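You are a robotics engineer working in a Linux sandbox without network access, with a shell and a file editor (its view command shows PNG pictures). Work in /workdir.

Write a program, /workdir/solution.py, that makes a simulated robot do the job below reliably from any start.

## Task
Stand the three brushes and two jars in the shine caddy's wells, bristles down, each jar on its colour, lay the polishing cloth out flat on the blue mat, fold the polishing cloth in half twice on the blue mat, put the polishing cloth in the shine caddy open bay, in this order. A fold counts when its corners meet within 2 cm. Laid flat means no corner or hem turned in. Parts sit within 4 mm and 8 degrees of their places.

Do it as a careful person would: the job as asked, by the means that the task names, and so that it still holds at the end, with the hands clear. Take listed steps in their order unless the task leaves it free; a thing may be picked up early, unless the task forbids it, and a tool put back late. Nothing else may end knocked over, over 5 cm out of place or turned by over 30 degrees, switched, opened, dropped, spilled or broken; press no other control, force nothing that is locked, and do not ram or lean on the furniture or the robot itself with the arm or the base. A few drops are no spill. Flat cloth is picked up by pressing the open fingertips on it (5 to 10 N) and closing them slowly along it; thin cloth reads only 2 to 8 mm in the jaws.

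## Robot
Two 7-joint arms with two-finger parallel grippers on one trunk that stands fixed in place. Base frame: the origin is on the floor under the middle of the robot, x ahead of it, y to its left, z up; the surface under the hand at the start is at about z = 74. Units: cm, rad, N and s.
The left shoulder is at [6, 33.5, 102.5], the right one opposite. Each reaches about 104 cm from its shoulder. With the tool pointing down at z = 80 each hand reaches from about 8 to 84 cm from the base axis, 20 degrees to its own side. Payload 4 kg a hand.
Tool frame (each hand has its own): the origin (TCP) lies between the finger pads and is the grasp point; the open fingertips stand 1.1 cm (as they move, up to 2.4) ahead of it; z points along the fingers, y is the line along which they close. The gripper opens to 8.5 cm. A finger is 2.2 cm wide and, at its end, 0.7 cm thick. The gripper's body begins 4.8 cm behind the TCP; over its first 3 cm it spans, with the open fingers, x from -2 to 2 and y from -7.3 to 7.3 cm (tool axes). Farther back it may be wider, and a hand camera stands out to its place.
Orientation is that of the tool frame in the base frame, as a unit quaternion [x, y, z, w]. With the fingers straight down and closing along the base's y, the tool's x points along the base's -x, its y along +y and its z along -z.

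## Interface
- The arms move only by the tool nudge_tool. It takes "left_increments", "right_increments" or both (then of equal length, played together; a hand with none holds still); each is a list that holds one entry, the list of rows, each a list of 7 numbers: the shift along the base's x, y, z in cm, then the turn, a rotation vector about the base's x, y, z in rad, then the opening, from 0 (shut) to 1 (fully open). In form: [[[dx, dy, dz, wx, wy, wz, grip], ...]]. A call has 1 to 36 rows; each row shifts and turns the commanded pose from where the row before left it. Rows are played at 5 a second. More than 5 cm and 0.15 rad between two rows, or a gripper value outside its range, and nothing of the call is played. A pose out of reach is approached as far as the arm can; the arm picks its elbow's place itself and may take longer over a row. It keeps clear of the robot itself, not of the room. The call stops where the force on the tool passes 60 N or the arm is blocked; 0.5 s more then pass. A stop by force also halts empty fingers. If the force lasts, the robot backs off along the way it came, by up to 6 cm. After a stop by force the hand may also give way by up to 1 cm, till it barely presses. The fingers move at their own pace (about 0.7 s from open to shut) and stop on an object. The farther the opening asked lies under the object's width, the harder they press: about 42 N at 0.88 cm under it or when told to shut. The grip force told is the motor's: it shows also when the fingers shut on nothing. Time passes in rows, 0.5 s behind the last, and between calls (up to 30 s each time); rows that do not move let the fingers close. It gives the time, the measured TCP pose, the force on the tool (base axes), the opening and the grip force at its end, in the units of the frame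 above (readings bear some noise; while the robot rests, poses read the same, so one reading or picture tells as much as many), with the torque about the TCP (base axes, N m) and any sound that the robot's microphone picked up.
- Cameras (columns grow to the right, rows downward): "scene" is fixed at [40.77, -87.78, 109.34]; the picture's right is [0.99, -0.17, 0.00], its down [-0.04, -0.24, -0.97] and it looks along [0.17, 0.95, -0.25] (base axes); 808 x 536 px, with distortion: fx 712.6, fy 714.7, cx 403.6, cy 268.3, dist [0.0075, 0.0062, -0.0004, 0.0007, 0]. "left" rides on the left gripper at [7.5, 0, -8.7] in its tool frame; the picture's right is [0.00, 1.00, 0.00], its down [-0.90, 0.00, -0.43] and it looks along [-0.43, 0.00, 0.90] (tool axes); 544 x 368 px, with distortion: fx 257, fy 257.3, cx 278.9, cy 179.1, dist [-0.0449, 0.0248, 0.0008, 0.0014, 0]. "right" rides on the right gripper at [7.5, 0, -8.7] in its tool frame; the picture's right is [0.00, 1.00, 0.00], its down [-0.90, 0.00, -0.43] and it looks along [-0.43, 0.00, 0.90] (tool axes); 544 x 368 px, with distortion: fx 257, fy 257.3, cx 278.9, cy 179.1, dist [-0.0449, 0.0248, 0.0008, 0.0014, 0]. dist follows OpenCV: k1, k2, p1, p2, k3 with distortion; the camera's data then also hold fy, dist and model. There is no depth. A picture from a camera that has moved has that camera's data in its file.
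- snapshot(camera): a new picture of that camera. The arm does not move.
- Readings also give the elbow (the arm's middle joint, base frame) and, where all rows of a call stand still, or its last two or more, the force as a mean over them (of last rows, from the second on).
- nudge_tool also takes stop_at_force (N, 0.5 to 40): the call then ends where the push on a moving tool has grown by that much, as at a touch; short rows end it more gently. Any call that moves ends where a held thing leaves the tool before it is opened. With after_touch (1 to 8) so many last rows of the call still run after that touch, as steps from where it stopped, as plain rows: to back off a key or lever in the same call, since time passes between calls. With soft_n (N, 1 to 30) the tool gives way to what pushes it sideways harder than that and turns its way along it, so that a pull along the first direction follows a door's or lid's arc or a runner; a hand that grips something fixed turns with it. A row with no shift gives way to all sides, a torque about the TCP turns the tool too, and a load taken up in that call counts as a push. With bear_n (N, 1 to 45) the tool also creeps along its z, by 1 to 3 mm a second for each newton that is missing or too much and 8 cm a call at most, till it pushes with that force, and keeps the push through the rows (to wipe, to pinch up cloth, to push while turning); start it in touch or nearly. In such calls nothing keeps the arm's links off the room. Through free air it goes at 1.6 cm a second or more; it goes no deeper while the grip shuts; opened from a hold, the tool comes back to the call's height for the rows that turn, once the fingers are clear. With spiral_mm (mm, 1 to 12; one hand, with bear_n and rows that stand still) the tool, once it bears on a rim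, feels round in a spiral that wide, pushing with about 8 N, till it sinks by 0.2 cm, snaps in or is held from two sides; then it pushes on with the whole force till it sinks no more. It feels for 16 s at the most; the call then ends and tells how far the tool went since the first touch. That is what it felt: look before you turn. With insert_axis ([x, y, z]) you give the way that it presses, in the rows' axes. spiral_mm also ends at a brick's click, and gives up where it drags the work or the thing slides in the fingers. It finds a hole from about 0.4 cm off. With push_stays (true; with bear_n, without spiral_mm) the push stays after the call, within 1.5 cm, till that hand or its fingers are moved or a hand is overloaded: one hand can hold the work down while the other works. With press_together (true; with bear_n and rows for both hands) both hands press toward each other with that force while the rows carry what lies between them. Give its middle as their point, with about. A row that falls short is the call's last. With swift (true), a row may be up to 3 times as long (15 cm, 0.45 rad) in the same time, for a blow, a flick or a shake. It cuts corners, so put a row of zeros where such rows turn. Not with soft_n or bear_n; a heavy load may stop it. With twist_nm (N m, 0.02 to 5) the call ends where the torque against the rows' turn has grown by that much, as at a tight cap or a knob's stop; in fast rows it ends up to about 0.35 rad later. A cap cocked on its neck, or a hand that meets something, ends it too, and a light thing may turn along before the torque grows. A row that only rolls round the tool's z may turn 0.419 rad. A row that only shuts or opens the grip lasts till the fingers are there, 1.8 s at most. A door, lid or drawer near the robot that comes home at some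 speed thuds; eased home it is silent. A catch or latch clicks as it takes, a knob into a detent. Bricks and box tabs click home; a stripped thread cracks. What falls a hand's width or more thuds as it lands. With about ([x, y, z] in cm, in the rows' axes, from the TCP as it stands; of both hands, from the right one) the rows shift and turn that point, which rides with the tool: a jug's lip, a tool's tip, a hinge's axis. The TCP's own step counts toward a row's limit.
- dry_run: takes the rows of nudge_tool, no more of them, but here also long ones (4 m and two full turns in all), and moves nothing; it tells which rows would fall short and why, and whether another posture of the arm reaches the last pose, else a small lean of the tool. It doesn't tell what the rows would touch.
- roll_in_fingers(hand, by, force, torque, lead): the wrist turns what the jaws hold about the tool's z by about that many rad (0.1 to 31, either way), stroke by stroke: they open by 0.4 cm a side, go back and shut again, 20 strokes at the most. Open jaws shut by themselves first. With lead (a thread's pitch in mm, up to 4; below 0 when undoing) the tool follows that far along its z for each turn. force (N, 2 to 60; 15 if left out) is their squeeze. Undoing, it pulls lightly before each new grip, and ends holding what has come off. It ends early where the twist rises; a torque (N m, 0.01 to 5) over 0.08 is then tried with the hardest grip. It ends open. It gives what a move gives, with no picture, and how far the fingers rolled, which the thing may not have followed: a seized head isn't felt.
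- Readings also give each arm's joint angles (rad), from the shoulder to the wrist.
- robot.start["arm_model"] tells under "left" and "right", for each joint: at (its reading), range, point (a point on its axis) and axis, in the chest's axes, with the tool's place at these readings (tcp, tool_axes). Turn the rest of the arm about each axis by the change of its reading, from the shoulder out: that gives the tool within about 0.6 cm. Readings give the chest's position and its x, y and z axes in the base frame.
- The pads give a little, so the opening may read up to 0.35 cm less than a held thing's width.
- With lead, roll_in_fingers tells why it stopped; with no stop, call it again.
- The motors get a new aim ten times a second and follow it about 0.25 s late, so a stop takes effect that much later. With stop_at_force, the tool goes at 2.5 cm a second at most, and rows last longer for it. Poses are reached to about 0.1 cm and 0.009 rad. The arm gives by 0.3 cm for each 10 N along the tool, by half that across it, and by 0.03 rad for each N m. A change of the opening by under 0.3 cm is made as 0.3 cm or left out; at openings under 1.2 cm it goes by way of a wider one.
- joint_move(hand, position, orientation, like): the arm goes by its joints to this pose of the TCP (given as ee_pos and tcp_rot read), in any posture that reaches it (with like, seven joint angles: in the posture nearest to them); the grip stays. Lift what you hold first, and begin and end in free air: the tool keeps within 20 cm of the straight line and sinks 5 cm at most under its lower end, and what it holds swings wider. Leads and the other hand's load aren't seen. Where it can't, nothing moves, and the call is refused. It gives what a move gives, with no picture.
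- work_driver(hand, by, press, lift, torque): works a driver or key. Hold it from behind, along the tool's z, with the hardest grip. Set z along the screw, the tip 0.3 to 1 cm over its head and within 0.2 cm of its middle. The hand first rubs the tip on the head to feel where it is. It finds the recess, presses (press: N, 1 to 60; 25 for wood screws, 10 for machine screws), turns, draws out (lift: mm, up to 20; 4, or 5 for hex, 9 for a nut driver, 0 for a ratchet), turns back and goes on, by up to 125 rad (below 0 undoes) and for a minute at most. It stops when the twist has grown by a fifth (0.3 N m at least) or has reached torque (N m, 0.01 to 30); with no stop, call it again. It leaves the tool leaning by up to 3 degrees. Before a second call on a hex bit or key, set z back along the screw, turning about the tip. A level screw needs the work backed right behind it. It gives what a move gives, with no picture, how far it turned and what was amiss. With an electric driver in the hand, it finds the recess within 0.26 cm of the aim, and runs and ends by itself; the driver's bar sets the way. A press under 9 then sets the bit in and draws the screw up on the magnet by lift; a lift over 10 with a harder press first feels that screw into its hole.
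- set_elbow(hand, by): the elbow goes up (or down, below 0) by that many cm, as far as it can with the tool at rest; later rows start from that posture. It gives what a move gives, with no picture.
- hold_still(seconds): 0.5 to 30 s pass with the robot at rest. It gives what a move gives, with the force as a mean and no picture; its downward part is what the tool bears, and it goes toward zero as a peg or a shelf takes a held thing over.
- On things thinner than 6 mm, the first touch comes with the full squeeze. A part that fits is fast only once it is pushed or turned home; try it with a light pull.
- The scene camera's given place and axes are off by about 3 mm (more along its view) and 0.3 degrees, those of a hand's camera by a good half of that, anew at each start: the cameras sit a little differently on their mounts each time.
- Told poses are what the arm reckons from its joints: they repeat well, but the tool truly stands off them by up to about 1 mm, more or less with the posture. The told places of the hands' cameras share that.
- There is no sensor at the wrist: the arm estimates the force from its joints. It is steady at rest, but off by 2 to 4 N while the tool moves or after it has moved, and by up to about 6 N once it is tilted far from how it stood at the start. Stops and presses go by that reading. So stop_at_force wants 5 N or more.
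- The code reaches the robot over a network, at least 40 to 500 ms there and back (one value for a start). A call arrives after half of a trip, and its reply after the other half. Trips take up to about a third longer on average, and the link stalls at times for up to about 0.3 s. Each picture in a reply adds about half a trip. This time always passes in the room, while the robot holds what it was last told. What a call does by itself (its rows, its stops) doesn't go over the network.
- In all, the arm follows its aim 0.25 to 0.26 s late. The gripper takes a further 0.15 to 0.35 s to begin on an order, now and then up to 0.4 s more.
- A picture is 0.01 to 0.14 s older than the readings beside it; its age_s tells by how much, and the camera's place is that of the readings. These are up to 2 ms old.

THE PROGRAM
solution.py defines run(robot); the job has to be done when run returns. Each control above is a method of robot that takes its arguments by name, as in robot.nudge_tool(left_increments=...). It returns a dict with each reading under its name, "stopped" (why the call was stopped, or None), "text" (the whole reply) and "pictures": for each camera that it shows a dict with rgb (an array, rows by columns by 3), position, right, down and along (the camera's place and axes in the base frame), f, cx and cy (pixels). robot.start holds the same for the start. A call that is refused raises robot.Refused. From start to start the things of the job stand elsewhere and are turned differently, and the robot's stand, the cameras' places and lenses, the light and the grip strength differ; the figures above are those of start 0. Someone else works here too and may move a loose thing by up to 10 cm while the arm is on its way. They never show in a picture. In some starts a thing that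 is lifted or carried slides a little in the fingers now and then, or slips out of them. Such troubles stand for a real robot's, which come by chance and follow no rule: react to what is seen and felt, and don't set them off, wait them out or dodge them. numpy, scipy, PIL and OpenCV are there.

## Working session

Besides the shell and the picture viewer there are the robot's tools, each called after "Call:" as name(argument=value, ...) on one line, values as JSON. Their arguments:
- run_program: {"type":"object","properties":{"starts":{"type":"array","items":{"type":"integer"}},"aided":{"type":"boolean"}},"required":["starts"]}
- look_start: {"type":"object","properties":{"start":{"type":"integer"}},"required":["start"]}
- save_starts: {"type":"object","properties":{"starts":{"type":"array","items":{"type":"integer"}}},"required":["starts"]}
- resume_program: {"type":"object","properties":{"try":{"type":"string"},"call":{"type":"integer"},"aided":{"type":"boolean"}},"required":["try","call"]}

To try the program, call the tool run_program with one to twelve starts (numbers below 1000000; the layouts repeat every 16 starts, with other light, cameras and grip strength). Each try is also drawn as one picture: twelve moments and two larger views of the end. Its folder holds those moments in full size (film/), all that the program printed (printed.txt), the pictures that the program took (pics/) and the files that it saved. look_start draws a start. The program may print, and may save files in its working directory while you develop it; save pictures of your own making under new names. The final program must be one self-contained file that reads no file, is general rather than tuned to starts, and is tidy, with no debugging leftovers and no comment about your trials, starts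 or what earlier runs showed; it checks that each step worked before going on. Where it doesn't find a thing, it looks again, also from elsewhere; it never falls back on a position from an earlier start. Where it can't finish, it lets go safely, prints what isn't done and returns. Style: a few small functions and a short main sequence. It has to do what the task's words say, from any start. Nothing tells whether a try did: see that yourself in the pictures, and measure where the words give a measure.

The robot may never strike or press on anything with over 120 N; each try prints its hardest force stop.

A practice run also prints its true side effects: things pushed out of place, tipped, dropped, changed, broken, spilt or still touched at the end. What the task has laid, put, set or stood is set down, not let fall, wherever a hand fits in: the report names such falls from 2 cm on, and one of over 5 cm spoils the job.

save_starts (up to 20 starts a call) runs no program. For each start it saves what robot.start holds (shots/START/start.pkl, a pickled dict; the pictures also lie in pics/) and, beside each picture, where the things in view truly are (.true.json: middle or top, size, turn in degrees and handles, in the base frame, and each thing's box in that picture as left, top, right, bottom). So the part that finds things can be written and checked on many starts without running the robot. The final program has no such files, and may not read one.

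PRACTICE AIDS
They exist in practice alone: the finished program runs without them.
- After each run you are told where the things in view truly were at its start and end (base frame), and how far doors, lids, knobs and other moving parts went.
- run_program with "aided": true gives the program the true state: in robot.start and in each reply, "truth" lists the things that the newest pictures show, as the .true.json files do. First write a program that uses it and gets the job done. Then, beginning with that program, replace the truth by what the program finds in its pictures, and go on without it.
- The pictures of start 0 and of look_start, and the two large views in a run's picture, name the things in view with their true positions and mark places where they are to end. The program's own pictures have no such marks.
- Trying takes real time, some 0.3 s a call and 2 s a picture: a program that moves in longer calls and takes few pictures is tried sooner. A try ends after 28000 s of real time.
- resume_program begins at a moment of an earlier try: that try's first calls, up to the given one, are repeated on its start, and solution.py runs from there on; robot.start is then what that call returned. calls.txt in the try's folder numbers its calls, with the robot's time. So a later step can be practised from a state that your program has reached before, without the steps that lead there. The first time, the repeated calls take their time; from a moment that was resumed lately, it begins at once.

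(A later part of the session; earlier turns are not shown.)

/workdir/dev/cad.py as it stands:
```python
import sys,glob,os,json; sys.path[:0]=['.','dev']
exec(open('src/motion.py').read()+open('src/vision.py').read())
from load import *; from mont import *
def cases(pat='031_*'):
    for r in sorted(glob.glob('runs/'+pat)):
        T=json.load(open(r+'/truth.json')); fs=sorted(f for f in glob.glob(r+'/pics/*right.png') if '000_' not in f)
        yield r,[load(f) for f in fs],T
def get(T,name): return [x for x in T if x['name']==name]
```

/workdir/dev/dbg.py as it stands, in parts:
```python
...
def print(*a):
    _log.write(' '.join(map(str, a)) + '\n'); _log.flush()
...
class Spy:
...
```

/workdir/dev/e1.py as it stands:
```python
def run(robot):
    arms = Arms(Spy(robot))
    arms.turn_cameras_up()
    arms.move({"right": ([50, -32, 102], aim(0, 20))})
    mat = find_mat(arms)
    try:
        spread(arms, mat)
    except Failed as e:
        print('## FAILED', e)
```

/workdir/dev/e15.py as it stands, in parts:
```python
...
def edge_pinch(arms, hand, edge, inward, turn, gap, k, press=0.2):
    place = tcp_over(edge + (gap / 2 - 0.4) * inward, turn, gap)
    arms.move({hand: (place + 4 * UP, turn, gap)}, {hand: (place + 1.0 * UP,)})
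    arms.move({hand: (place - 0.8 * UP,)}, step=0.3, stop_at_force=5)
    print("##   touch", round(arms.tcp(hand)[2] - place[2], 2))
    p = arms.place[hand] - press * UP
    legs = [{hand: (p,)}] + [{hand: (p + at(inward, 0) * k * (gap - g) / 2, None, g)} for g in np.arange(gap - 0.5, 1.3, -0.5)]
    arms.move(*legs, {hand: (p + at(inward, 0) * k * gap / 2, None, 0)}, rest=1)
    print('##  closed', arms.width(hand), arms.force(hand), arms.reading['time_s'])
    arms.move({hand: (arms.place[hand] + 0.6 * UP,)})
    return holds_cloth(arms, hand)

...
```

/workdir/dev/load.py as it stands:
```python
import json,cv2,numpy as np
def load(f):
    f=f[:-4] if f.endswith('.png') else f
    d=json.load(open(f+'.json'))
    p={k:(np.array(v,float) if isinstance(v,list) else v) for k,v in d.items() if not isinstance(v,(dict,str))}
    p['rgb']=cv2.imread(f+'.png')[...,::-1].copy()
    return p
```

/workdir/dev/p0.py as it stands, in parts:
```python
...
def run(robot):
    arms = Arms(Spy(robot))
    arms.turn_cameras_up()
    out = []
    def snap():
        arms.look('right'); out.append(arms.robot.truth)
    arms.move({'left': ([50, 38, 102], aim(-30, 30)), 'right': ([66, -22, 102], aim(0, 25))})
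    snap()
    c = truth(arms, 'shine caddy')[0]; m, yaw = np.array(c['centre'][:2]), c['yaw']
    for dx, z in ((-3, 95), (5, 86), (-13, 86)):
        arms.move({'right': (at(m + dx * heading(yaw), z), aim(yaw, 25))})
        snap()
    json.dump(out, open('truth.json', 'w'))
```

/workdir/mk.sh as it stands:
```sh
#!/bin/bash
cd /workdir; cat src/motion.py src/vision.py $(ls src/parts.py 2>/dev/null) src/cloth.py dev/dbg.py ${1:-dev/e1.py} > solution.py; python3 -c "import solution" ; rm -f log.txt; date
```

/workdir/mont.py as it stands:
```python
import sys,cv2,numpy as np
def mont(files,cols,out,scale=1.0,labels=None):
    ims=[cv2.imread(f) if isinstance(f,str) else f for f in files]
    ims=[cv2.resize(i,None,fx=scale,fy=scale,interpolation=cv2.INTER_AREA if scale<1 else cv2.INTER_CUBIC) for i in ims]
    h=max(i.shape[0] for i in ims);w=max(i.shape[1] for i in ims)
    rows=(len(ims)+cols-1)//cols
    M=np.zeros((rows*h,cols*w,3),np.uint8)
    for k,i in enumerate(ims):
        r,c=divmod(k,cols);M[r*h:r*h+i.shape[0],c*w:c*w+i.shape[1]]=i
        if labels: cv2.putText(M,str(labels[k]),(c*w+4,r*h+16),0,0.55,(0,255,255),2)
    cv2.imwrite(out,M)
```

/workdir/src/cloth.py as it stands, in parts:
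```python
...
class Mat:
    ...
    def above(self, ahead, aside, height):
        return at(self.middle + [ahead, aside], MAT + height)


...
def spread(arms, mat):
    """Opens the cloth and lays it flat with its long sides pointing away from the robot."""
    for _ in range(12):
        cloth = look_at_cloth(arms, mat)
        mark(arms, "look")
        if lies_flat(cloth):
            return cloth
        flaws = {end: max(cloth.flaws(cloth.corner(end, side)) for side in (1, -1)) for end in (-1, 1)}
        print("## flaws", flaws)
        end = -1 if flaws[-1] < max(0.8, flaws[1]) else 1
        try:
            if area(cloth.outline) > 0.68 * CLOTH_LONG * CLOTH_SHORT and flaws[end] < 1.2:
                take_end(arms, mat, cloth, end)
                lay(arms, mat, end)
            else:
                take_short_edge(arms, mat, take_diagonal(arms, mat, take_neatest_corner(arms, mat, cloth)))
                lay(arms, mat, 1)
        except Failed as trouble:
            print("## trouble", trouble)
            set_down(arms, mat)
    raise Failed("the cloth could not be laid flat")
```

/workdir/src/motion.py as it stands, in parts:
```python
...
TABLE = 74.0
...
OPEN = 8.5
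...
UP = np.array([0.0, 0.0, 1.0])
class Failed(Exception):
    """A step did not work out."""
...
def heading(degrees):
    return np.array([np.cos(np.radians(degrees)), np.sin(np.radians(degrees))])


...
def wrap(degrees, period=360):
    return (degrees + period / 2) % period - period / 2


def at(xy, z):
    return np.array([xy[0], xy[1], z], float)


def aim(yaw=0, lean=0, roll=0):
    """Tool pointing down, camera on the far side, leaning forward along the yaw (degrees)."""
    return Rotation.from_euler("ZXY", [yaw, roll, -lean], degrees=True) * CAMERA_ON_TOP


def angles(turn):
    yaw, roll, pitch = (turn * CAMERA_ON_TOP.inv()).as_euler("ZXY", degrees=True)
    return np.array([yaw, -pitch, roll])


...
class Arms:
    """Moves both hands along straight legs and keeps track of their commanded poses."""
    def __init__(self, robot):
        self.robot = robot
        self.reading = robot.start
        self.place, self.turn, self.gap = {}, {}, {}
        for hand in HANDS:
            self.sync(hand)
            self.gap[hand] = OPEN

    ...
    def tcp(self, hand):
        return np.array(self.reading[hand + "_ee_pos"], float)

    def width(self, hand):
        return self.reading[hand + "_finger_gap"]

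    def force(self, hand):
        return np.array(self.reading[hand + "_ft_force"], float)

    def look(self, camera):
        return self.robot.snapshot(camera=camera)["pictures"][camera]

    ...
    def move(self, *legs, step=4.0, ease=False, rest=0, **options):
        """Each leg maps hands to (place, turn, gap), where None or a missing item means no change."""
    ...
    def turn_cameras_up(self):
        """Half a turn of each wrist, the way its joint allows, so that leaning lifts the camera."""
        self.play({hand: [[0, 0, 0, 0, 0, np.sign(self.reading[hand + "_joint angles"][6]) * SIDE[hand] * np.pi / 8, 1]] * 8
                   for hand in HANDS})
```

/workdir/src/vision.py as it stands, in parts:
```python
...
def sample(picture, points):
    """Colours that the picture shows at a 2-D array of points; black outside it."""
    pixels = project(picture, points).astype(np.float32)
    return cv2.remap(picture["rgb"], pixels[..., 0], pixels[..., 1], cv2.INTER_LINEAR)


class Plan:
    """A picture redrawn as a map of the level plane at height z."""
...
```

```bash
cd /workdir && cat > src/shapes.py <<'E'


# ---------------------------------------------------------------- finding rigid things by their edges
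# A pose is (x, y, z of the foot, yaw). An edge point is (u, v, normal u, normal v, lowest and highest height);
# its normal points to the side where the thing's tint is weaker.

def circle(u, v, radius, low, high, sign=1):
    return [[*([u, v] + radius * heading(a)), *(sign * heading(a)), low, high] for a in range(0, 360, 10)]


def oblong(u, v, long, wide, low, high, sign=1):
    ends = [[u + s * long / 2, v + t, s * sign, 0, low, high] for s in (1, -1) for t in np.linspace(-1, 1, 14) * (wide / 2 - 0.6)]
    sides = [[u + t, v + s * wide / 2, 0, s * sign, low, high] for s in (1, -1) for t in np.linspace(-1, 1, 24) * (long / 2 - 0.7)]
    return ends + sides


def axes_of(pose):
    return np.array([heading(pose[3]), heading(pose[3] + 90)])


def spot_on(pose, u, v):
    return pose[:2] + np.array([u, v]) @ axes_of(pose)


class Shape:
    """The edges of a thing, and the mix of colour channels in which they show."""

    def __init__(self, tint, edges, contrast, cell, yaws=(0,)):
        self.tint, self.edges = np.array(tint, np.float32), np.array(edges)
        self.contrast, self.cell, self.yaws = contrast, cell, yaws

    def shade(self, rgb):
        return np.log(rgb.astype(np.float32) + 12) @ self.tint

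    def slopes(self, plan):
        """How the tint falls off across a map, with weak edges damped and strong ones levelled."""
        down, across = np.gradient(-cv2.GaussianBlur(self.shade(plan.rgb), (0, 0), 1.0))
        return np.array([across, down]) / (np.hypot(across, down) + self.contrast / 6)

    def search(self, picture, foot, low, high, count=1):
        """The likeliest poses of the thing, standing on the level foot between the corners low and high."""
        heights = self.edges[:, 4:].mean(1)
        plans = {height: Plan(picture, foot + height, low, high, self.cell) for height in set(heights)}
        slopes = {height: self.slopes(plan) for height, plan in plans.items()}
        half = int(np.linalg.norm(self.edges[:, :2], axis=1).max() / self.cell) + 1
        scores = []
        for yaw in self.yaws:
            scores.append(0)
            for height, slope in slopes.items():
                edges, axes = self.edges[heights == height], axes_of([0, 0, 0, yaw])
                column, row = np.round(edges[:, :2] @ axes / self.cell).astype(int).T + half
                for layer, weights in zip(slope, (edges[:, 2:4] @ axes).T):
                    kernel = np.zeros((2 * half + 1, 2 * half + 1), np.float32)
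                    np.add.at(kernel, (row, column), weights)
                    scores[-1] += cv2.filter2D(layer, -1, kernel, borderType=cv2.BORDER_CONSTANT)
        best, turn, xy = np.max(scores, 0), np.argmax(scores, 0), plans[heights[0]].xy
        poses = []
        for _ in range(count):
            cell = np.unravel_index(np.argmax(best), best.shape)
            poses.append(np.array([*xy[cell], foot, self.yaws[turn[cell]]]))
            best[np.linalg.norm(xy - xy[cell], axis=2) < 2] = -np.inf
        return poses

    def fit(self, picture, pose, reach=0.5):
        """The pose that best explains the edges near a guess, and the share of the edge points that agree."""
        pose = np.array(pose, float)
        for span in (reach, 0.6 * reach, 0.2, 0.15, 0.15):
            arm, normal = self.edges[:, :2] @ axes_of(pose), self.edges[:, 2:4] @ axes_of(pose)
            outward = np.sum((pose[:2] + arm - picture["position"][:2]) * normal, axis=1)
            z = pose[2] + np.where(outward < 0, self.edges[:, 4], self.edges[:, 5])
            steps = np.arange(-span - 0.1, span + 0.101, 0.02)
            xy = (pose[:2] + arm)[:, None] + steps[:, None] * normal[:, None]
            shade = cv2.GaussianBlur(self.shade(sample(picture, np.dstack([xy, 0 * xy[..., 0] + z[:, None]]))), (9, 1), 2)
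            drop = shade[:, :-10] - shade[:, 10:]
            offset, weight = steps[5 + np.argmax(drop, 1)], np.clip(drop.max(1) / self.contrast, 0, 1)
            rates = np.column_stack([normal, outward / (picture["position"][2] - z), np.radians(
                arm[:, 0] * normal[:, 1] - arm[:, 1] * normal[:, 0]) * (len(self.yaws) > 1)])
            change = least_squares(lambda d: np.r_[weight * (rates @ d - offset), 0.1 * d], np.zeros(4),
                                   loss="cauchy", f_scale=span / 4).x
            pose += change
        return pose, np.mean((weight > 0.5) & (np.abs(rates @ change - offset) < 0.09))

    def find(self, picture, feet, low, high, count=1):
        """Fitted poses with their agreement, the best first and no two at one place."""
        fits = [self.fit(picture, pose, 3 * self.cell) for foot in feet for pose in self.search(picture, foot, low, high, count)]
        found = []
        for pose, agreement in sorted(fits, key=lambda fit: -fit[1]):
            if all(np.linalg.norm(pose[:2] - other[:2]) > 2.5 for other, _ in found):
                found.append((pose, agreement))
        return found


JAR_WELLS, DAUBER_WELLS, BRUSH_SLOT = [(7.4, 5.6), (14.6, 5.6)], [(14.6, -0.2), (7.4, -0.2)], (11.0, -6.0)
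BAY_MIDDLE, BAY_LONG, BAY_WIDE = -6.65, 21.3, 16.8
CADDY_HEIGHT, CADDY_FLOOR = 2.8, 0.8

CADDY = Shape([1, 0, -0.6], oblong(0, 0, 36, 18.2, 2.8, 2.8) + oblong(*BRUSH_SLOT, 10.2, 3.8, 2.8, 2.8, -1)
              + sum((circle(*well, 2.5, 2.8, 2.8, -1) for well in JAR_WELLS), [])
              + sum((circle(*well, 1.6, 2.8, 2.8, -1) for well in DAUBER_WELLS), []), 0.1, 0.3, range(-90, 91, 2))
JAR = Shape([0, 1, 0], circle(0, 0, 1.93, 4.2, 4.2) + circle(0, 0, 1.68, 4.2, 4.2, -1), 0.08, 0.08)
DAUBER = Shape([0, 1, 0], circle(0, 0, 1.5, 1.5, 2.6) + circle(0, 0, 0.8, 7.0, 7.0), 0.1, 0.1)
BRUSH = Shape([1, -2, 1], oblong(0, 0, 10, 3.6, 2.2, 3.5), 0.15, 0.2, range(-90, 90, 4))
E
sed -i 's#src/vision.py \$(ls#src/vision.py src/shapes.py $(ls#' mk.sh
cat > dev/t1.py <<'E'
exec(open('/workdir/dev/cad.py').read()); exec(open('src/shapes.py').read())
import time
np.set_printoptions(precision=2,suppress=True,linewidth=220)
def err(pose,T,name):
    ts=get(T,name) if name!='jar' else get(T,'black cream jar')+get(T,'brown cream jar')
    t=min(ts,key=lambda t:np.linalg.norm(pose[:2]-t['centre'][:2]))
    d=pose[:2]-t['centre'][:2]
    return f"{d[0]:5.2f},{d[1]:5.2f},{pose[2]-t['foot_top_z'][0]:5.2f}" if np.linalg.norm(d)<1.5 else '  --- '
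for r,P,T in cases():
    t0=time.time()
    pose,a=CADDY.find(P[0],[TABLE],(45,-55),(100,15))[0]
    print(r[-7:],'caddy',err(pose,T[0],'shine caddy'),round(pose[3]-get(T[0],'shine caddy')[0]['yaw'],1),round(a,2),*[f"| {err(q,T[0],'shine caddy')} {b:.2f}" for q,b in [CADDY.fit(p,pose) for p in P[1:3]]],round(time.time()-t0,1))
    for k in (1,):
      for nm,S,n in (('jar',JAR,3),('dauber brush',DAUBER,4),('shine brush',BRUSH,2)):
        F=S.find(P[k],[TABLE+0.8],pose[:2]-[24,22],pose[:2]+[24,22],n)
        print('    ',nm[:5],*[f"| {err(q,T[0],nm)} {b:.2f}" for q,b in F], '>>', *[f"{err(q,T[0],nm)} {b:.2f}" for q,b in [S.fit(P[3],F[0][0])]])
E
python3 dev/t1.py
```

```text
_start0 caddy  0.08,-0.14, 0.11 -0.0 0.63 |  0.00,-0.12, 0.13 0.68 |  0.01,-0.22,-0.06 0.70 0.6
     jar | -0.05,-0.21,-0.03 1.00 | -0.08,-0.21, 0.10 1.00 |   ---  0.64 >> -0.00,-0.19, 0.02 1.00
     daube | -0.07,-0.17, 0.84 0.79 | -0.04,-0.13, 0.38 0.78 |   ---  0.49 |   ---  0.46 >> -0.10,-0.14, 0.08 0.53
     shine | -0.47,-0.32,-0.24 0.82 |   ---  0.38 >> -0.10,-0.25, 0.14 0.71
_start1 caddy  0.07,-0.18, 0.27 -0.0 0.57 |  0.06,-0.15, 0.21 0.60 |  0.04,-0.15, 0.04 0.70 0.6
     jar | -0.00,-0.11,-0.02 1.00 | -0.16,-0.14,-0.04 1.00 |   ---  0.50 >>  0.06,-0.13, 0.06 1.00
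     daube | -0.07,-0.10, 1.24 0.81 |  0.01,-0.19, 0.66 0.78 |   ---  0.47 |   ---  0.31 >> -0.14,-0.14, 0.32 0.53
     shine | -0.34,-0.26, 0.18 0.76 |   ---  0.49 >> -0.03,-0.20, 0.31 0.80
start15 caddy  0.28, 0.21,-0.14 -0.4 0.59 |  0.26, 0.17,-0.15 0.63 |  0.22, 0.20,-0.29 0.67 0.6
     jar |  0.25, 0.25,-0.29 1.00 |  0.14, 0.29,-0.39 1.00 |   ---  0.50 >>  0.28, 0.16,-0.20 1.00
     daube |  0.24, 0.19, 0.56 0.88 |  0.28, 0.14, 0.65 0.72 |   ---  0.42 |   ---  0.31 >>  0.12, 0.14, 0.01 0.56
     shine |  0.02, 0.28, 0.04 0.87 |   ---  0.36 >>  0.21, 0.17,-0.11 0.79
_start3 caddy -0.05, 0.05, 0.40 0.1 0.58 | -0.01, 0.03, 0.37 0.67 | -0.06, 0.05, 0.32 0.75 0.6
     jar | -0.15, 0.06, 0.22 1.00 | -0.21, 0.07, 0.23 1.00 |   ---  0.50 >> -0.10, 0.08, 0.34 1.00
     daube | -0.10, 0.03, 0.99 0.81 | -0.10, 0.00, 1.20 0.76 |   ---  0.47 |   ---  0.33 >> -0.16, 0.07, 0.46 0.54
     shine | -0.49,-0.06, 0.25 0.79 |   ---  0.38 >> -0.14, 0.02, 0.52 0.75
_start4 caddy  0.42, 0.07, 0.11 -0.4 0.67 |  0.38, 0.06,-0.04 0.68 |  0.28, 0.07,-0.13 0.80 0.6
     jar |  0.25, 0.10,-0.16 1.00 |  0.21, 0.14,-0.15 1.00 |   ---  0.51 >>  0.29,-0.03,-0.03 1.00
     daube |  0.24, 0.04, 0.65 0.86 |  0.30, 0.05, 0.39 0.82 |   ---  0.39 |   ---  0.32 >>  0.26,-0.09,-0.07 0.56
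     shine | -0.04, 0.02,-0.10 0.82 |   ---  0.41 >>  0.22,-0.04, 0.11 0.78
_start5 caddy  0.09, 0.04, 0.05 -0.2 0.58 |  0.10, 0.00,-0.06 0.68 |  0.03, 0.05,-0.15 0.76 0.6
     jar | -0.05, 0.06,-0.21 1.00 | -0.07, 0.07,-0.12 1.00 |   ---  0.50 >>  0.03, 0.01,-0.07 1.00
     daube | -0.03, 0.00, 0.57 0.88 | -0.01,-0.04, 0.87 0.76 |   ---  0.38 |   ---  0.31 >> -0.05,-0.02, 0.04 0.54
     shine | -0.37,-0.08,-0.15 1.00 |   ---  0.41 >> -0.02,-0.03, 0.13 0.79
_start6 caddy -0.05,-0.14, 0.08 -0.1 0.58 | -0.05,-0.12, 0.03 0.61 | -0.10,-0.10,-0.10 0.68 0.6
     jar | -0.20,-0.09,-0.06 1.00 | -0.24,-0.08,-0.04 1.00 |   ---  0.50 >> -0.14,-0.10,-0.03 1.00
     daube | -0.17,-0.12, 0.69 0.86 | -0.19,-0.19, 1.14 0.75 |   ---  0.38 |   ---  0.35 >> -0.25,-0.11, 0.15 0.64
     shine | -0.50,-0.25,-0.01 0.92 |   ---  0.38 >> -0.19,-0.15, 0.22 0.82
_start9 caddy  0.04,-0.28, 0.16 0.5 0.64 | -0.02,-0.32, 0.11 0.70 | -0.02,-0.40,-0.04 0.74 0.6
     jar | -0.07,-0.33, 0.06 1.00 | -0.15,-0.40, 0.06 0.97 |   ---  0.50 >> -0.05,-0.32,-0.06 1.00
     daube | -0.13,-0.34, 0.89 0.78 | -0.11,-0.28, 1.10 0.74 |   ---  0.35 |   ---  0.35 >> -0.12,-0.29,-0.00 0.50
     shine | -0.31,-0.34, 0.17 0.87 |   ---  0.32 >> -0.10,-0.39, 0.06 0.76
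```

```bash
cd /workdir && cat > src/parts.py <<'E'


# ---------------------------------------------------------------- standing the parts in the caddy

Part = namedtuple("Part", "name shape height radius width grip")
JAR_PART = Part("jar", JAR, 4.2, 2.4, 4.7, 4.6)
BRUSH_PART = Part("shine brush", BRUSH, 4.0, 2.5, 3.6, 4.6)
DAUBER_PART = Part("dauber brush", DAUBER, 7.8, 1.5, 1.5, 7.2)
CAMERA_DOWN, CAMERA_AHEAD = 25, 3.1
HOVER = TABLE + 12.5


def look_down(arms, spot, yaw, z, gap=OPEN):
    """A picture by the right hand from straight above the spot."""
    arms.move({"right": (at(arms.place["right"], max(arms.place["right"][2], HOVER)),)},
              {"right": (at(spot - CAMERA_AHEAD * heading(yaw), z), aim(yaw, CAMERA_DOWN), gap)}, rest=1)
    return arms.look("right")


def view_caddy(arms, near=None):
    """The caddy's pose and a picture from above it."""
    for spot in [near] * (near is not None) + [(69, -22), (66, -36), (66, -6)]:
        picture = look_down(arms, np.array(spot[:2], float), 0, TABLE + 24)
        caddy, agreement = CADDY.find(picture, [TABLE], np.subtract(spot[:2], 30), np.add(spot[:2], 30))[0]
        if np.linalg.norm(caddy[:2] - spot[:2]) > 4:
            picture = look_down(arms, caddy[:2], 0, TABLE + 24)
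            caddy, agreement = CADDY.fit(picture, caddy, 0.8)
        print("## caddy", caddy, round(agreement, 2))
        if agreement > 0.35:
            return caddy, picture
    raise Failed("the caddy was not found")


def redness(picture, spot, z):
    colours = sample(picture, [[at(spot + 1.3 * heading(a), z) for a in range(0, 360, 10)]])[0] + 4.0
    return np.percentile(colours[:, 0] / colours[:, 2], 70)


def find_parts(arms, caddy, picture, part, count):
    """Poses of so many parts of one kind; looks from other places while some are missing."""
    found, feet = [], caddy[2] + np.array([0.5, CADDY_HEIGHT])
    for shift in ((0, 0), (6, 10), (6, -10), (-12, 8), (-12, -8)):
        if any(shift):
            picture = look_down(arms, caddy[:2] + shift, 0, TABLE + 24)
        for pose, agreement in part.shape.find(picture, feet, caddy[:2] - [27, 20], caddy[:2] + [27, 20], count + 2):
            if agreement > 0.62:
                print("##  ", part.name, pose, round(agreement, 2))
            if agreement > 0.62 and all(np.linalg.norm(pose[:2] - other[:2]) > 2.5 for other, _ in found):
                found.append((pose, redness(picture, pose[:2], pose[2] + part.height)))
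        if len(found) >= count:
            return [pose for pose, _ in sorted(found[:count], key=lambda seen: seen[1])]
    raise Failed(f"a {part.name} was not found")


def is_seated(pose, caddy, well):
    return np.linalg.norm(pose[:2] - spot_on(caddy, *well)) < 0.6 and pose[2] < caddy[2] + 2.2


def jobs_left(arms, caddy, picture, jar_wells):
    """(part, pose, well) of each part that is not in its well, the tall ones last."""
    jobs = [(JAR_PART, *pair) for pair in zip(find_parts(arms, caddy, picture, JAR_PART, 2), jar_wells)]
    jobs = sorted(jobs, key=lambda job: -job[2][0])
    jobs.append((BRUSH_PART, find_parts(arms, caddy, picture, BRUSH_PART, 1)[0], BRUSH_SLOT))
    daubers = find_parts(arms, caddy, picture, DAUBER_PART, 2)
    loose = [pose for pose in daubers if not any(is_seated(pose, caddy, well) for well in DAUBER_WELLS)]
    free = [well for well in DAUBER_WELLS if not any(is_seated(pose, caddy, well) for pose in daubers)]
    jobs += [(DAUBER_PART, *pair) for pair in zip(loose, free)]
    return [job for job in jobs if not is_seated(job[1], caddy, job[2])]


def take_part(arms, part, pose, yaw):
    """Looks at the part from close by, and grips it from above."""
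    pose, agreement = part.shape.fit(look_down(arms, pose[:2], yaw, HOVER, part.width + 1.8), pose, 0.8)
    print("## close", pose, agreement, true_pose(arms, pose))
    if agreement < 0.55:
        raise Failed(f"the {part.name} has been moved")
    turn = aim(pose[3] if part is BRUSH_PART else yaw, CAMERA_DOWN)
    arms.move({"right": (at(pose, HOVER), turn)})
    if not arms.move({"right": (at(pose, pose[2] + part.grip),)}, step=0.6, stop_at_force=6):
        raise Failed(f"the fingers met something on their way to the {part.name}")
    seen, agreement = part.shape.fit(arms.look("right"), pose)
    print("## open", seen, agreement, true_pose(arms, pose))
    arms.move({"right": (None, None, 0)}, rest=1)
    print("## width", arms.width("right"))
    if abs(arms.width("right") - part.width) > 0.6:
        raise Failed(f"the {part.name} was missed")


def bring(arms, part, *legs, **options):
    """A move after which the right hand must still hold the part."""
    arms.move(*({"right": leg} for leg in legs), **options)
    if arms.width("right") < 0.3 * part.width or "left the tool" in arms.reading["text"]:
        raise Failed(f"the {part.name} slipped out of the fingers")


def seat_part(arms, part, caddy, well, clearance):
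    """Carries the held part over its well, lines it up by sight and lowers it in."""
    z, turn = clearance + part.grip, aim(caddy[3], CAMERA_DOWN)
    bring(arms, part, (at(arms.place["right"], z),), (at(spot_on(caddy, 2, well[1]), z), turn), ease=True, rest=1, step=3)
    picture = arms.look("right")
    caddy, caddy_seen = CADDY.fit(picture, caddy, 0.6)
    held, part_seen = part.shape.fit(picture, [*arms.tcp("right") - part.grip * UP, caddy[3]], 0.6)
    print("## held", held, round(part_seen, 2), true_pose(arms, held), "caddy", caddy, round(caddy_seen, 2), true_pose(arms, caddy, 1))
    if caddy_seen < 0.25:
        raise Failed("the caddy has been moved")
    goal = at(spot_on(caddy, *well), caddy[2] + CADDY_FLOOR) + arms.place["right"] - held[:3]
    if part is BRUSH_PART:
        turn = aim(2 * caddy[3] - held[3], CAMERA_DOWN)
    bring(arms, part, (at(goal, z), turn), (goal + 2.7 * UP,), ease=True, step=3)
    bring(arms, part, (goal - 0.5 * UP,), step=0.25, stop_at_force=6)
    print("## lowered", arms.tcp("right") - goal, arms.force("right"))
    if arms.tcp("right")[2] > goal[2] + 0.7:
        bring(arms, part, (), rest=1, bear_n=8, spiral_mm=4, insert_axis=[0, 0, -1])
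        print("## spiral", arms.tcp("right") - goal, arms.force("right"))
    if arms.tcp("right")[2] > goal[2] + 0.7:
        raise Failed(f"the {part.name} does not go into its well")


def release_part(arms, part):
    arms.move({"right": (None, None, part.width + 1.5)}, rest=1)
    arms.move({"right": (at(arms.place["right"], HOVER),)}, step=2)


def stand_parts(arms):
    """Stands the jars and brushes in their wells."""
    caddy, picture = view_caddy(arms)
    jar_wells = sorted(JAR_WELLS, key=lambda well: redness(picture, spot_on(caddy, *well), caddy[2] + CADDY_FLOOR))
    for _ in range(12):
        jobs = jobs_left(arms, caddy, picture, jar_wells)
        if not jobs:
            return caddy
        part, pose, well = jobs[0]
        try:
            take_part(arms, part, pose, pose[3] if part is BRUSH_PART else caddy[3])
            seat_part(arms, part, caddy, well, caddy[2] + (CADDY_HEIGHT + 0.9 if part is DAUBER_PART else 9.5))
        except Failed as trouble:
            print("## trouble", trouble)
        release_part(arms, part)
        caddy, picture = view_caddy(arms, caddy)
    raise Failed("not all parts stand in their wells")
E
sed -i '1i from collections import namedtuple\n' src/motion.py
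cat >> dev/dbg.py <<'E'
def true_pose(arms, pose, caddy=0):
    names = ('shine caddy',) if caddy else ('black cream jar', 'brown cream jar', 'dauber brush', 'shine brush')
    ts = [t for t in arms.robot.truth if t['name'] in names]
    if not ts: return ''
    t = min(ts, key=lambda t: np.linalg.norm(pose[:2] - t['centre'][:2]))
    return f"err {pose[:3] - [*t['centre'][:2], t['foot_top_z'][0]]} yaw {wrap(pose[3] - t['yaw'], 90):.1f} tilt {t['tilt']}"
E
cat > dev/p1.py <<'E'
def run(robot):
    arms = Arms(Spy(robot))
    arms.turn_cameras_up()
    arms.move({'left': ([50, 38, 102], aim(-30, 30))})
    try:
        stand_parts(arms)
    except Failed as trouble:
        print('## FAILED', trouble)
    arms.look('scene')
E
./mk.sh dev/p1.py
```

```text
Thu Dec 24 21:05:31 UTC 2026
```

Call:
run_program(starts=[9], aided=true)

```text
start 9: the program ran to its end; ended at 142 s after 70 calls; force stops 0; side effects: none; picture: runs/032_start9/film.png
truly, at the start (base frame, cm): black cream jar middle [66.8, -18.6, 77.0], turned -15.0 degrees; brown cream jar middle [59.3, -16.6, 77.0], turned -15.0 degrees; dauber brush middle [73.3, -20.0, 78.8], turned -105.0 degrees; dauber brush middle [71.3, -27.7, 78.7], turned -105.0 degrees; shine brush middle [61.0, -25.0, 76.9], turned -15.0 degrees; polishing cloth middle [73.9, 4.0, 76.1], its own corners [[68.5, 11.6, 74.2], [65.8, 1.8, 74.2], [81.5, 3.1, 74.2], [76.9, 14.6, 74.2]], 28% lying open; blue mat top [70.8, 3.0, 74.1], turned -90.0 degrees; shine caddy open bay top [65.1, -22.0, 74.9], turned -15.0 degrees; navy cream jar middle [57.3, 26.3, 76.1], turned -90.0 degrees; suede brush middle [68.3, 26.3, 76.0], turned -2.0 degrees; thumb nut middle [55.8, -41.2, 74.7], turned -90.0 degrees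; thumb nut middle [62.0, -41.2, 74.7], turned -90.0 degrees; spacer middle [55.8, -46.8, 75.7], turned -90.0 degrees; spacer middle [62.0, -46.8, 75.7], turned -90.0 degrees; brown carton right bottom flap middle [58.3, 40.5, 74.5], turned to -0.0 degrees (shut 90.0, open 0.0); thumb nut middle [68.2, -41.2, 74.7], turned -90.0 degrees
truly, at the end (base frame, cm): black cream jar middle [80.1, -20.2, 77.0], turned -16.0 degrees; brown cream jar middle [87.0, -22.1, 77.0], turned -21.0 degrees; dauber brush middle [73.2, -20.1, 78.8], turned -105.0 degrees; dauber brush middle [86.9, -28.5, 79.6], turned -100.0 degrees; shine brush middle [80.6, -32.3, 76.8], turned -15.0 degrees; polishing cloth middle [73.9, 4.0, 76.1], its own corners [[68.5, 11.6, 74.2], [65.8, 1.8, 74.2], [81.5, 3.1, 74.2], [76.9, 14.6, 74.2]], 28% lying open; blue mat top [70.8, 3.0, 74.1], turned -90.0 degrees; shine caddy open bay top [64.9, -22.0, 74.9], turned -15.0 degrees; thumb nut middle [55.8, -41.2, 74.7], turned -90.0 degrees; thumb nut middle [62.0, -41.2, 74.7], turned -90.0 degrees; spacer middle [55.8, -46.8, 75.7], turned -90.0 degrees; spacer middle [62.0, -46.8, 75.7], turned -90.0 degrees; thumb nut middle [68.2, -41.2, 74.7], turned -90.0 degrees; brown carton back bottom flap middle [57.9, 44.0, 75.2], turned to 0.0 degrees (shut 90.0, open 0.0); brown carton right bottom flap middle [58.3, 40.5, 74.5], turned to -0.0 degrees (shut 90.0, open 0.0); spacer middle [68.2, -46.8, 75.7], turned -90.0 degrees
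truly, parts that move: brown carton right bottom flap turns from 90 (shut) to 0 (open) degrees: -0 at the start, -0 to -0 on the way, -0 at the end; brown carton back bottom flap turns from 90 (shut) to 0 (open) degrees: 0 at the start, 0 to 0 on the way, 0 at the end; brown carton back wall turns from 90 (shut) to 0 (open) degrees: 178 at the start, 178 to 178 on the way, 178 at the end; brown carton right wall turns from 90 (shut) to 0 (open) degrees: 2 at the start, 2 to 2 on the way, 2 at the end
```

```bash
cd /workdir && grep -e '^##' -e '!!' runs/032*/log.txt | grep -v '^##  ' | cut -c1-220; grep '^##  ' runs/032*/log.txt | tail -6
```

```text
## caddy [ 71.53 -23.88  74.12 -14.52] 0.67
## close [ 59.16 -17.    74.89   0.  ] 1.0 err [-0.14 -0.4  -0.01] yaw 15.0 tilt 0
## open [ 59.14 -16.98  74.91   0.  ] 1.0 err [-0.14 -0.4  -0.01] yaw 15.0 tilt 0
## width 4.79
## held [ 74.74 -19.29  83.58 -14.52] 1.0 err [-0.16 -0.29 -0.02] yaw 0.5 tilt 0 caddy [ 71.5  -23.95  74.01 -14.52] 0.68 err [-0.   -0.35  0.01] yaw 0.5 tilt 0
## lowered [0.   0.03 0.14] [0.5 2.8 1. ]
## caddy [ 71.55 -23.93  74.1  -14.39] 0.53
## close [ 66.74 -18.96  74.87   0.  ] 1.0 err [-0.06 -0.36 -0.03] yaw 15.0 tilt 0
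## open [ 66.69 -18.94  74.88   0.  ] 1.0 err [-0.06 -0.36 -0.03] yaw 15.0 tilt 0
## width 4.79
## held [ 74.82 -19.33  83.57 -14.54] 1.0 err [-0.08 -0.33 -0.03] yaw 0.5 tilt 0 caddy [ 71.47 -23.91  74.08 -14.54] 0.61 err [-0.03 -0.31  0.08] yaw 0.5 tilt 0
## lowered [ 0.06  0.03 -0.04] [ 2.3 -0.3  0.3]
## caddy [ 71.53 -23.94  74.1  -14.34] 0.57
## close [ 60.88 -25.35  74.97 -14.57] 1.0 err [-0.12 -0.35  0.07] yaw 0.4 tilt 0
## open [ 60.85 -25.4   75.15 -14.16] 0.8157894736842105 err [-0.12 -0.35  0.07] yaw 0.4 tilt 0
## width 3.61
## held [ 71.9  -30.64  83.69 -14.44] 0.91 err [-0.2  -0.34  0.19] yaw 0.6 tilt 0 caddy [ 71.4  -23.99  74.07 -14.36] 0.56 err [-0.1  -0.39  0.07] yaw 0.6 tilt 0
## lowered [ 0.01 -0.02  0.11] [0.3 1.2 0.7]
## caddy [ 71.52 -23.89  74.07 -14.24] 0.5
## close [ 71.17 -28.05  74.76   0.  ] 0.75 err [-0.13 -0.35 -0.04] yaw 15.0 tilt 0
## open [ 71.1  -27.98  74.12   0.  ] 0.4444444444444444 err [-0.13 -0.35 -0.04] yaw 15.0 tilt 0
## width 1.75
## held [ 73.49 -24.53  78.92 -14.39] 0.38 err [ 0.09 -0.03  1.02] yaw 0.6 tilt 1 caddy [ 71.41 -23.95  74.04 -14.39] 0.46 err [-0.09 -0.35  0.04] yaw 0.6 tilt 0
## lowered [0.09 0.07 2.98] [0.6 0.1 0.8]
   !! ['the right tool went since the first touch: [0.43, 0.11, -0.22]']
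## spiral [0.49 0.15 2.72] [-0.2  0.2  7.1]
## trouble the dauber brush does not go into its well
## caddy [ 71.36 -24.03  74.06 -15.  ] 0.35
## FAILED a dauber brush was not found
##   dauber brush [ 73.28 -20.3   75.49   0.  ] 0.81
##   jar [ 86.99 -22.37  75.01   0.  ] 1.0
##   jar [ 79.96 -20.51  75.29   0.  ] 0.89
##   shine brush [ 80.53 -32.61  75.02 -14.62] 0.91
##   dauber brush [ 73.17 -20.44  75.62   0.  ] 0.78
##   dauber brush [ 73.14 -20.55  75.07   0.  ] 0.76
```

```bash
cd /workdir && ls runs/032*/pics/*png | tail -16 | xargs -n1 basename | tr '\n' ' '; grep -n -e 'snap' -e '## ' runs/032*/log.txt | grep -A1 snap | grep -B1 -e held -e open -e close | tail -12 | cut -c1-60; python3 - <<'E'
import cv2,glob,sys
sys.path.insert(0,'/workdir')
from mont import *
fs=sorted(glob.glob('/workdir/runs/032*/pics/*right.png'))
ims=[cv2.resize(cv2.imread(f)[110:330,170:390],None,fx=2,fy=2,interpolation=cv2.INTER_CUBIC) for f in [fs[4],fs[12],fs[14],fs[15],fs[16]]]
mont(ims,3,'/workdir/v/a.png',0.9)
E
```

```text
030_right.png 034_right.png 042_right.png 045_right.png 048_right.png 053_right.png 061_right.png 063_right.png 067_right.png 071_right.png 079_right.png 082_right.png 084_right.png 086_right.png 089_right.png 090_scene.png 67:## open [ 60.85 -25.4   75.15 -14.16] 0.8157894736842105 
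--
71:[40] snap right
72:## held [ 71.9  -30.64  83.69 -14.44] 0.91 err [-0.2  -0.
--
87:[48] snap right
88:## close [ 71.17 -28.05  74.76   0.  ] 0.75 err [-0.13 -0
91:[51] snap right
92:## open [ 71.1  -27.98  74.12   0.  ] 0.4444444444444444 
--
96:[54] snap right
97:## held [ 73.49 -24.53  78.92 -14.39] 0.38 err [ 0.09 -0.
```

View /workdir/v/a.png

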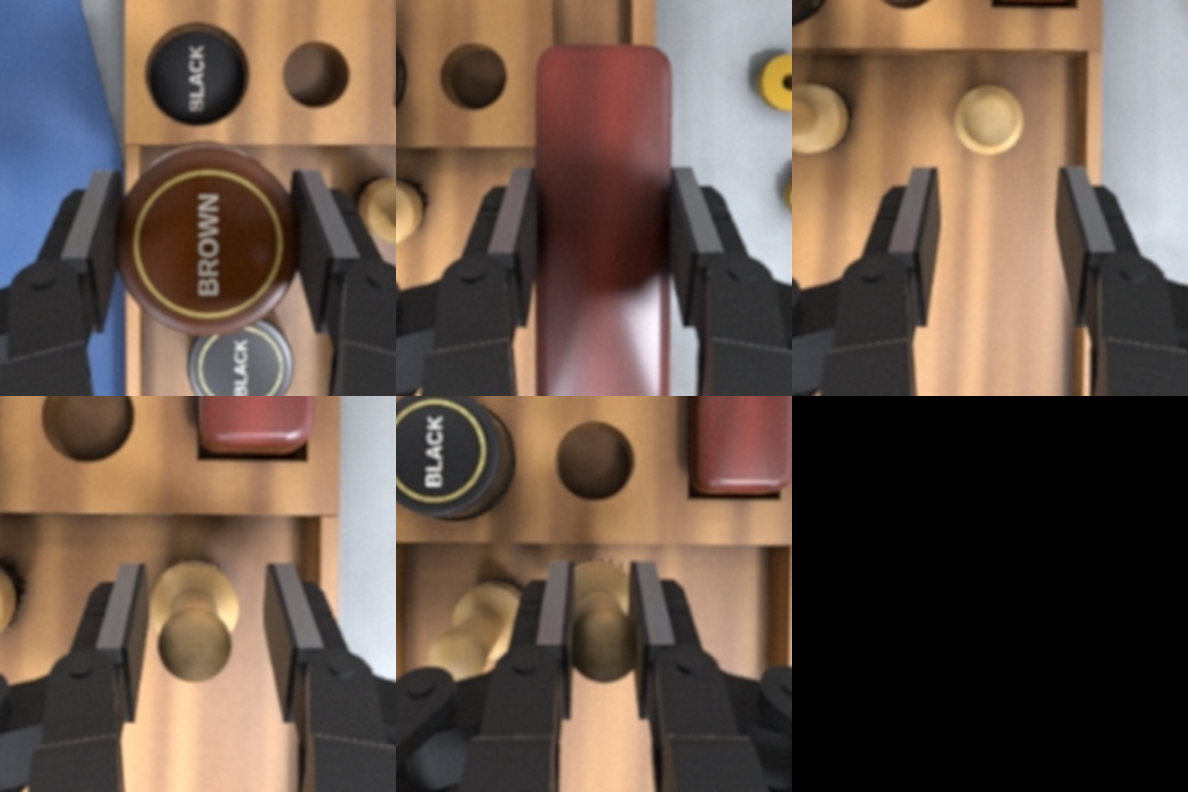

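```bash
cd /workdir && python3 - <<'E'
import re
s=open('src/shapes.py').read()
s=s.replace('''for a in range(0, 360, 10)]


def oblong''','''for a in range(0, 360, 12)]


def oblong''')
s=s.replace('''    ends = [[u + s * long / 2, v + t, s * sign, 0, low, high] for s in (1, -1) for t in np.linspace(-1, 1, 14) * (wide / 2 - 0.6)]
    sides = [[u + t, v + s * wide / 2, 0, s * sign, low, high] for s in (1, -1) for t in np.linspace(-1, 1, 24) * (long / 2 - 0.7)]
    return ends + sides''','''    across, along = (np.linspace(0.6 - size / 2, size / 2 - 0.6, 6 + int(1.5 * size)) for size in (wide, long))
    return ([[u + s * long / 2, v + t, s * sign, 0, low, high] for s in (1, -1) for t in across]
            + [[u + t, v + s * wide / 2, 0, s * sign, low, high] for s in (1, -1) for t in along])''')
s=s.replace('circle(0, 0, 0.8, 7.0, 7.0)','circle(0, 0, 0.87, 7.0, 7.0)')
open('src/shapes.py','w').write(s)
s=open('src/parts.py').read()
s=s.replace('"dauber brush", DAUBER, 7.8, 1.5, 1.5, 7.2','"dauber brush", DAUBER, 7.8, 1.5, 1.75, 7.2').replace('JAR, 4.2, 2.4, 4.7','JAR, 4.2, 2.4, 4.8')
s=s.replace('''    arms.move({"right": (at(pose, HOVER), turn)})
''','''    pose[:2] -= arms.camera_error * turn.apply([0, -1, 0])[:2]
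    arms.move({"right": (at(pose, HOVER), turn)})
''')
s=s.replace('''    seen, agreement = part.shape.fit(arms.look("right"), pose)
    print("## open", seen, agreement, true_pose(arms, pose))
''','')
s=s.replace('''    held, part_seen = part.shape.fit(picture, [*arms.tcp("right") - part.grip * UP, caddy[3]], 0.6)
''','''    left, part_seen = heading(angles(turn)[0] + 90), 0
    held = np.array([*arms.tcp("right") + at(arms.camera_error * left, -part.grip), caddy[3]])
    if part is not DAUBER_PART:
        held, part_seen = part.shape.fit(picture, held, 0.6)
    if part is JAR_PART:
        arms.camera_error = (held[:2] - arms.tcp("right")[:2]) @ left
''')
s=s.replace('''(goal + 2.7 * UP,), ease''','''(goal + 3.5 * UP,), ease''').replace('goal[2] + 0.7','goal[2] + 1.3').replace('CADDY_HEIGHT + 0.9','CADDY_HEIGHT + 1.5')
s=s.replace('''    if arms.tcp("right")[2] > goal[2] + 1.3:
        raise Failed''','''    if arms.tcp("right")[2] > goal[2] + 1.3:
        bring(arms, part, (at(arms.place["right"], z),), (at(origin, z),), step=3)
        bring(arms, part, (origin - 0.5 * UP,), step=0.4, stop_at_force=6)
        raise Failed''')
s=s.replace('''    z, turn = clearance + part.grip, aim(caddy[3], CAMERA_DOWN)
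''','''    origin, z, turn = arms.place["right"], clearance + part.grip, aim(caddy[3], CAMERA_DOWN)
''')
open('src/parts.py','w').write(s)
s=open('src/motion.py').read()
s=s.replace('''        self.place, self.turn, self.gap = {}, {}, {}
''','''        self.place, self.turn, self.gap = {}, {}, {}
        self.camera_error = 0.0
''')
open('src/motion.py','w').write(s)
E
python3 dev/t1.py | head -12; ./mk.sh dev/p1.py
```

```text
_start0 caddy  0.06,-0.18, 0.21 -0.2 0.58 | -0.04,-0.15, 0.11 0.64 | -0.01,-0.18, 0.07 0.63 0.5
     jar | -0.05,-0.21,-0.04 1.00 | -0.11,-0.20, 0.04 1.00 |   ---  0.58 >>  0.00,-0.19, 0.00 1.00
     daube | -0.02,-0.08,-0.17 0.87 | -0.07,-0.22, 0.26 0.75 |   ---  0.48 |   ---  0.37 >>  0.01,-0.10, 0.02 0.63
     shine | -0.48,-0.31,-0.27 0.75 |   ---  0.38 >> -0.09,-0.24, 0.16 0.72
_start1 caddy  0.03,-0.18, 0.30 0.1 0.62 |  0.04,-0.16, 0.23 0.69 |  0.02,-0.10, 0.17 0.61 0.5
     jar | -0.00,-0.11,-0.02 1.00 | -0.17,-0.14,-0.05 1.00 |   ---  0.50 >>  0.06,-0.13, 0.07 1.00
     daube |  0.01,-0.17, 0.25 0.80 | -0.07,-0.18, 0.62 0.77 |   ---  0.43 |   ---  0.33 >> -0.06,-0.21, 0.27 0.60
     shine | -0.31,-0.23, 0.24 0.81 |   ---  0.34 >> -0.03,-0.21, 0.31 0.75
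start15 caddy  0.25, 0.21,-0.11 -0.4 0.6 |  0.20, 0.18,-0.15 0.67 |  0.21, 0.21,-0.26 0.60 0.5
     jar |  0.25, 0.25,-0.29 1.00 |  0.14, 0.29,-0.37 1.00 |   ---  0.50 >>  0.28, 0.16,-0.22 1.00
     daube |  0.28, 0.19, 0.09 0.80 |  0.23, 0.13, 0.04 0.78 |   ---  0.35 |   ---  0.23 >>  0.17, 0.08, 0.04 0.62
     shine | -0.09, 0.22,-0.16 0.88 |   ---  0.39 >>  0.21, 0.18,-0.08 0.77
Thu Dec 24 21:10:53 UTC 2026
```

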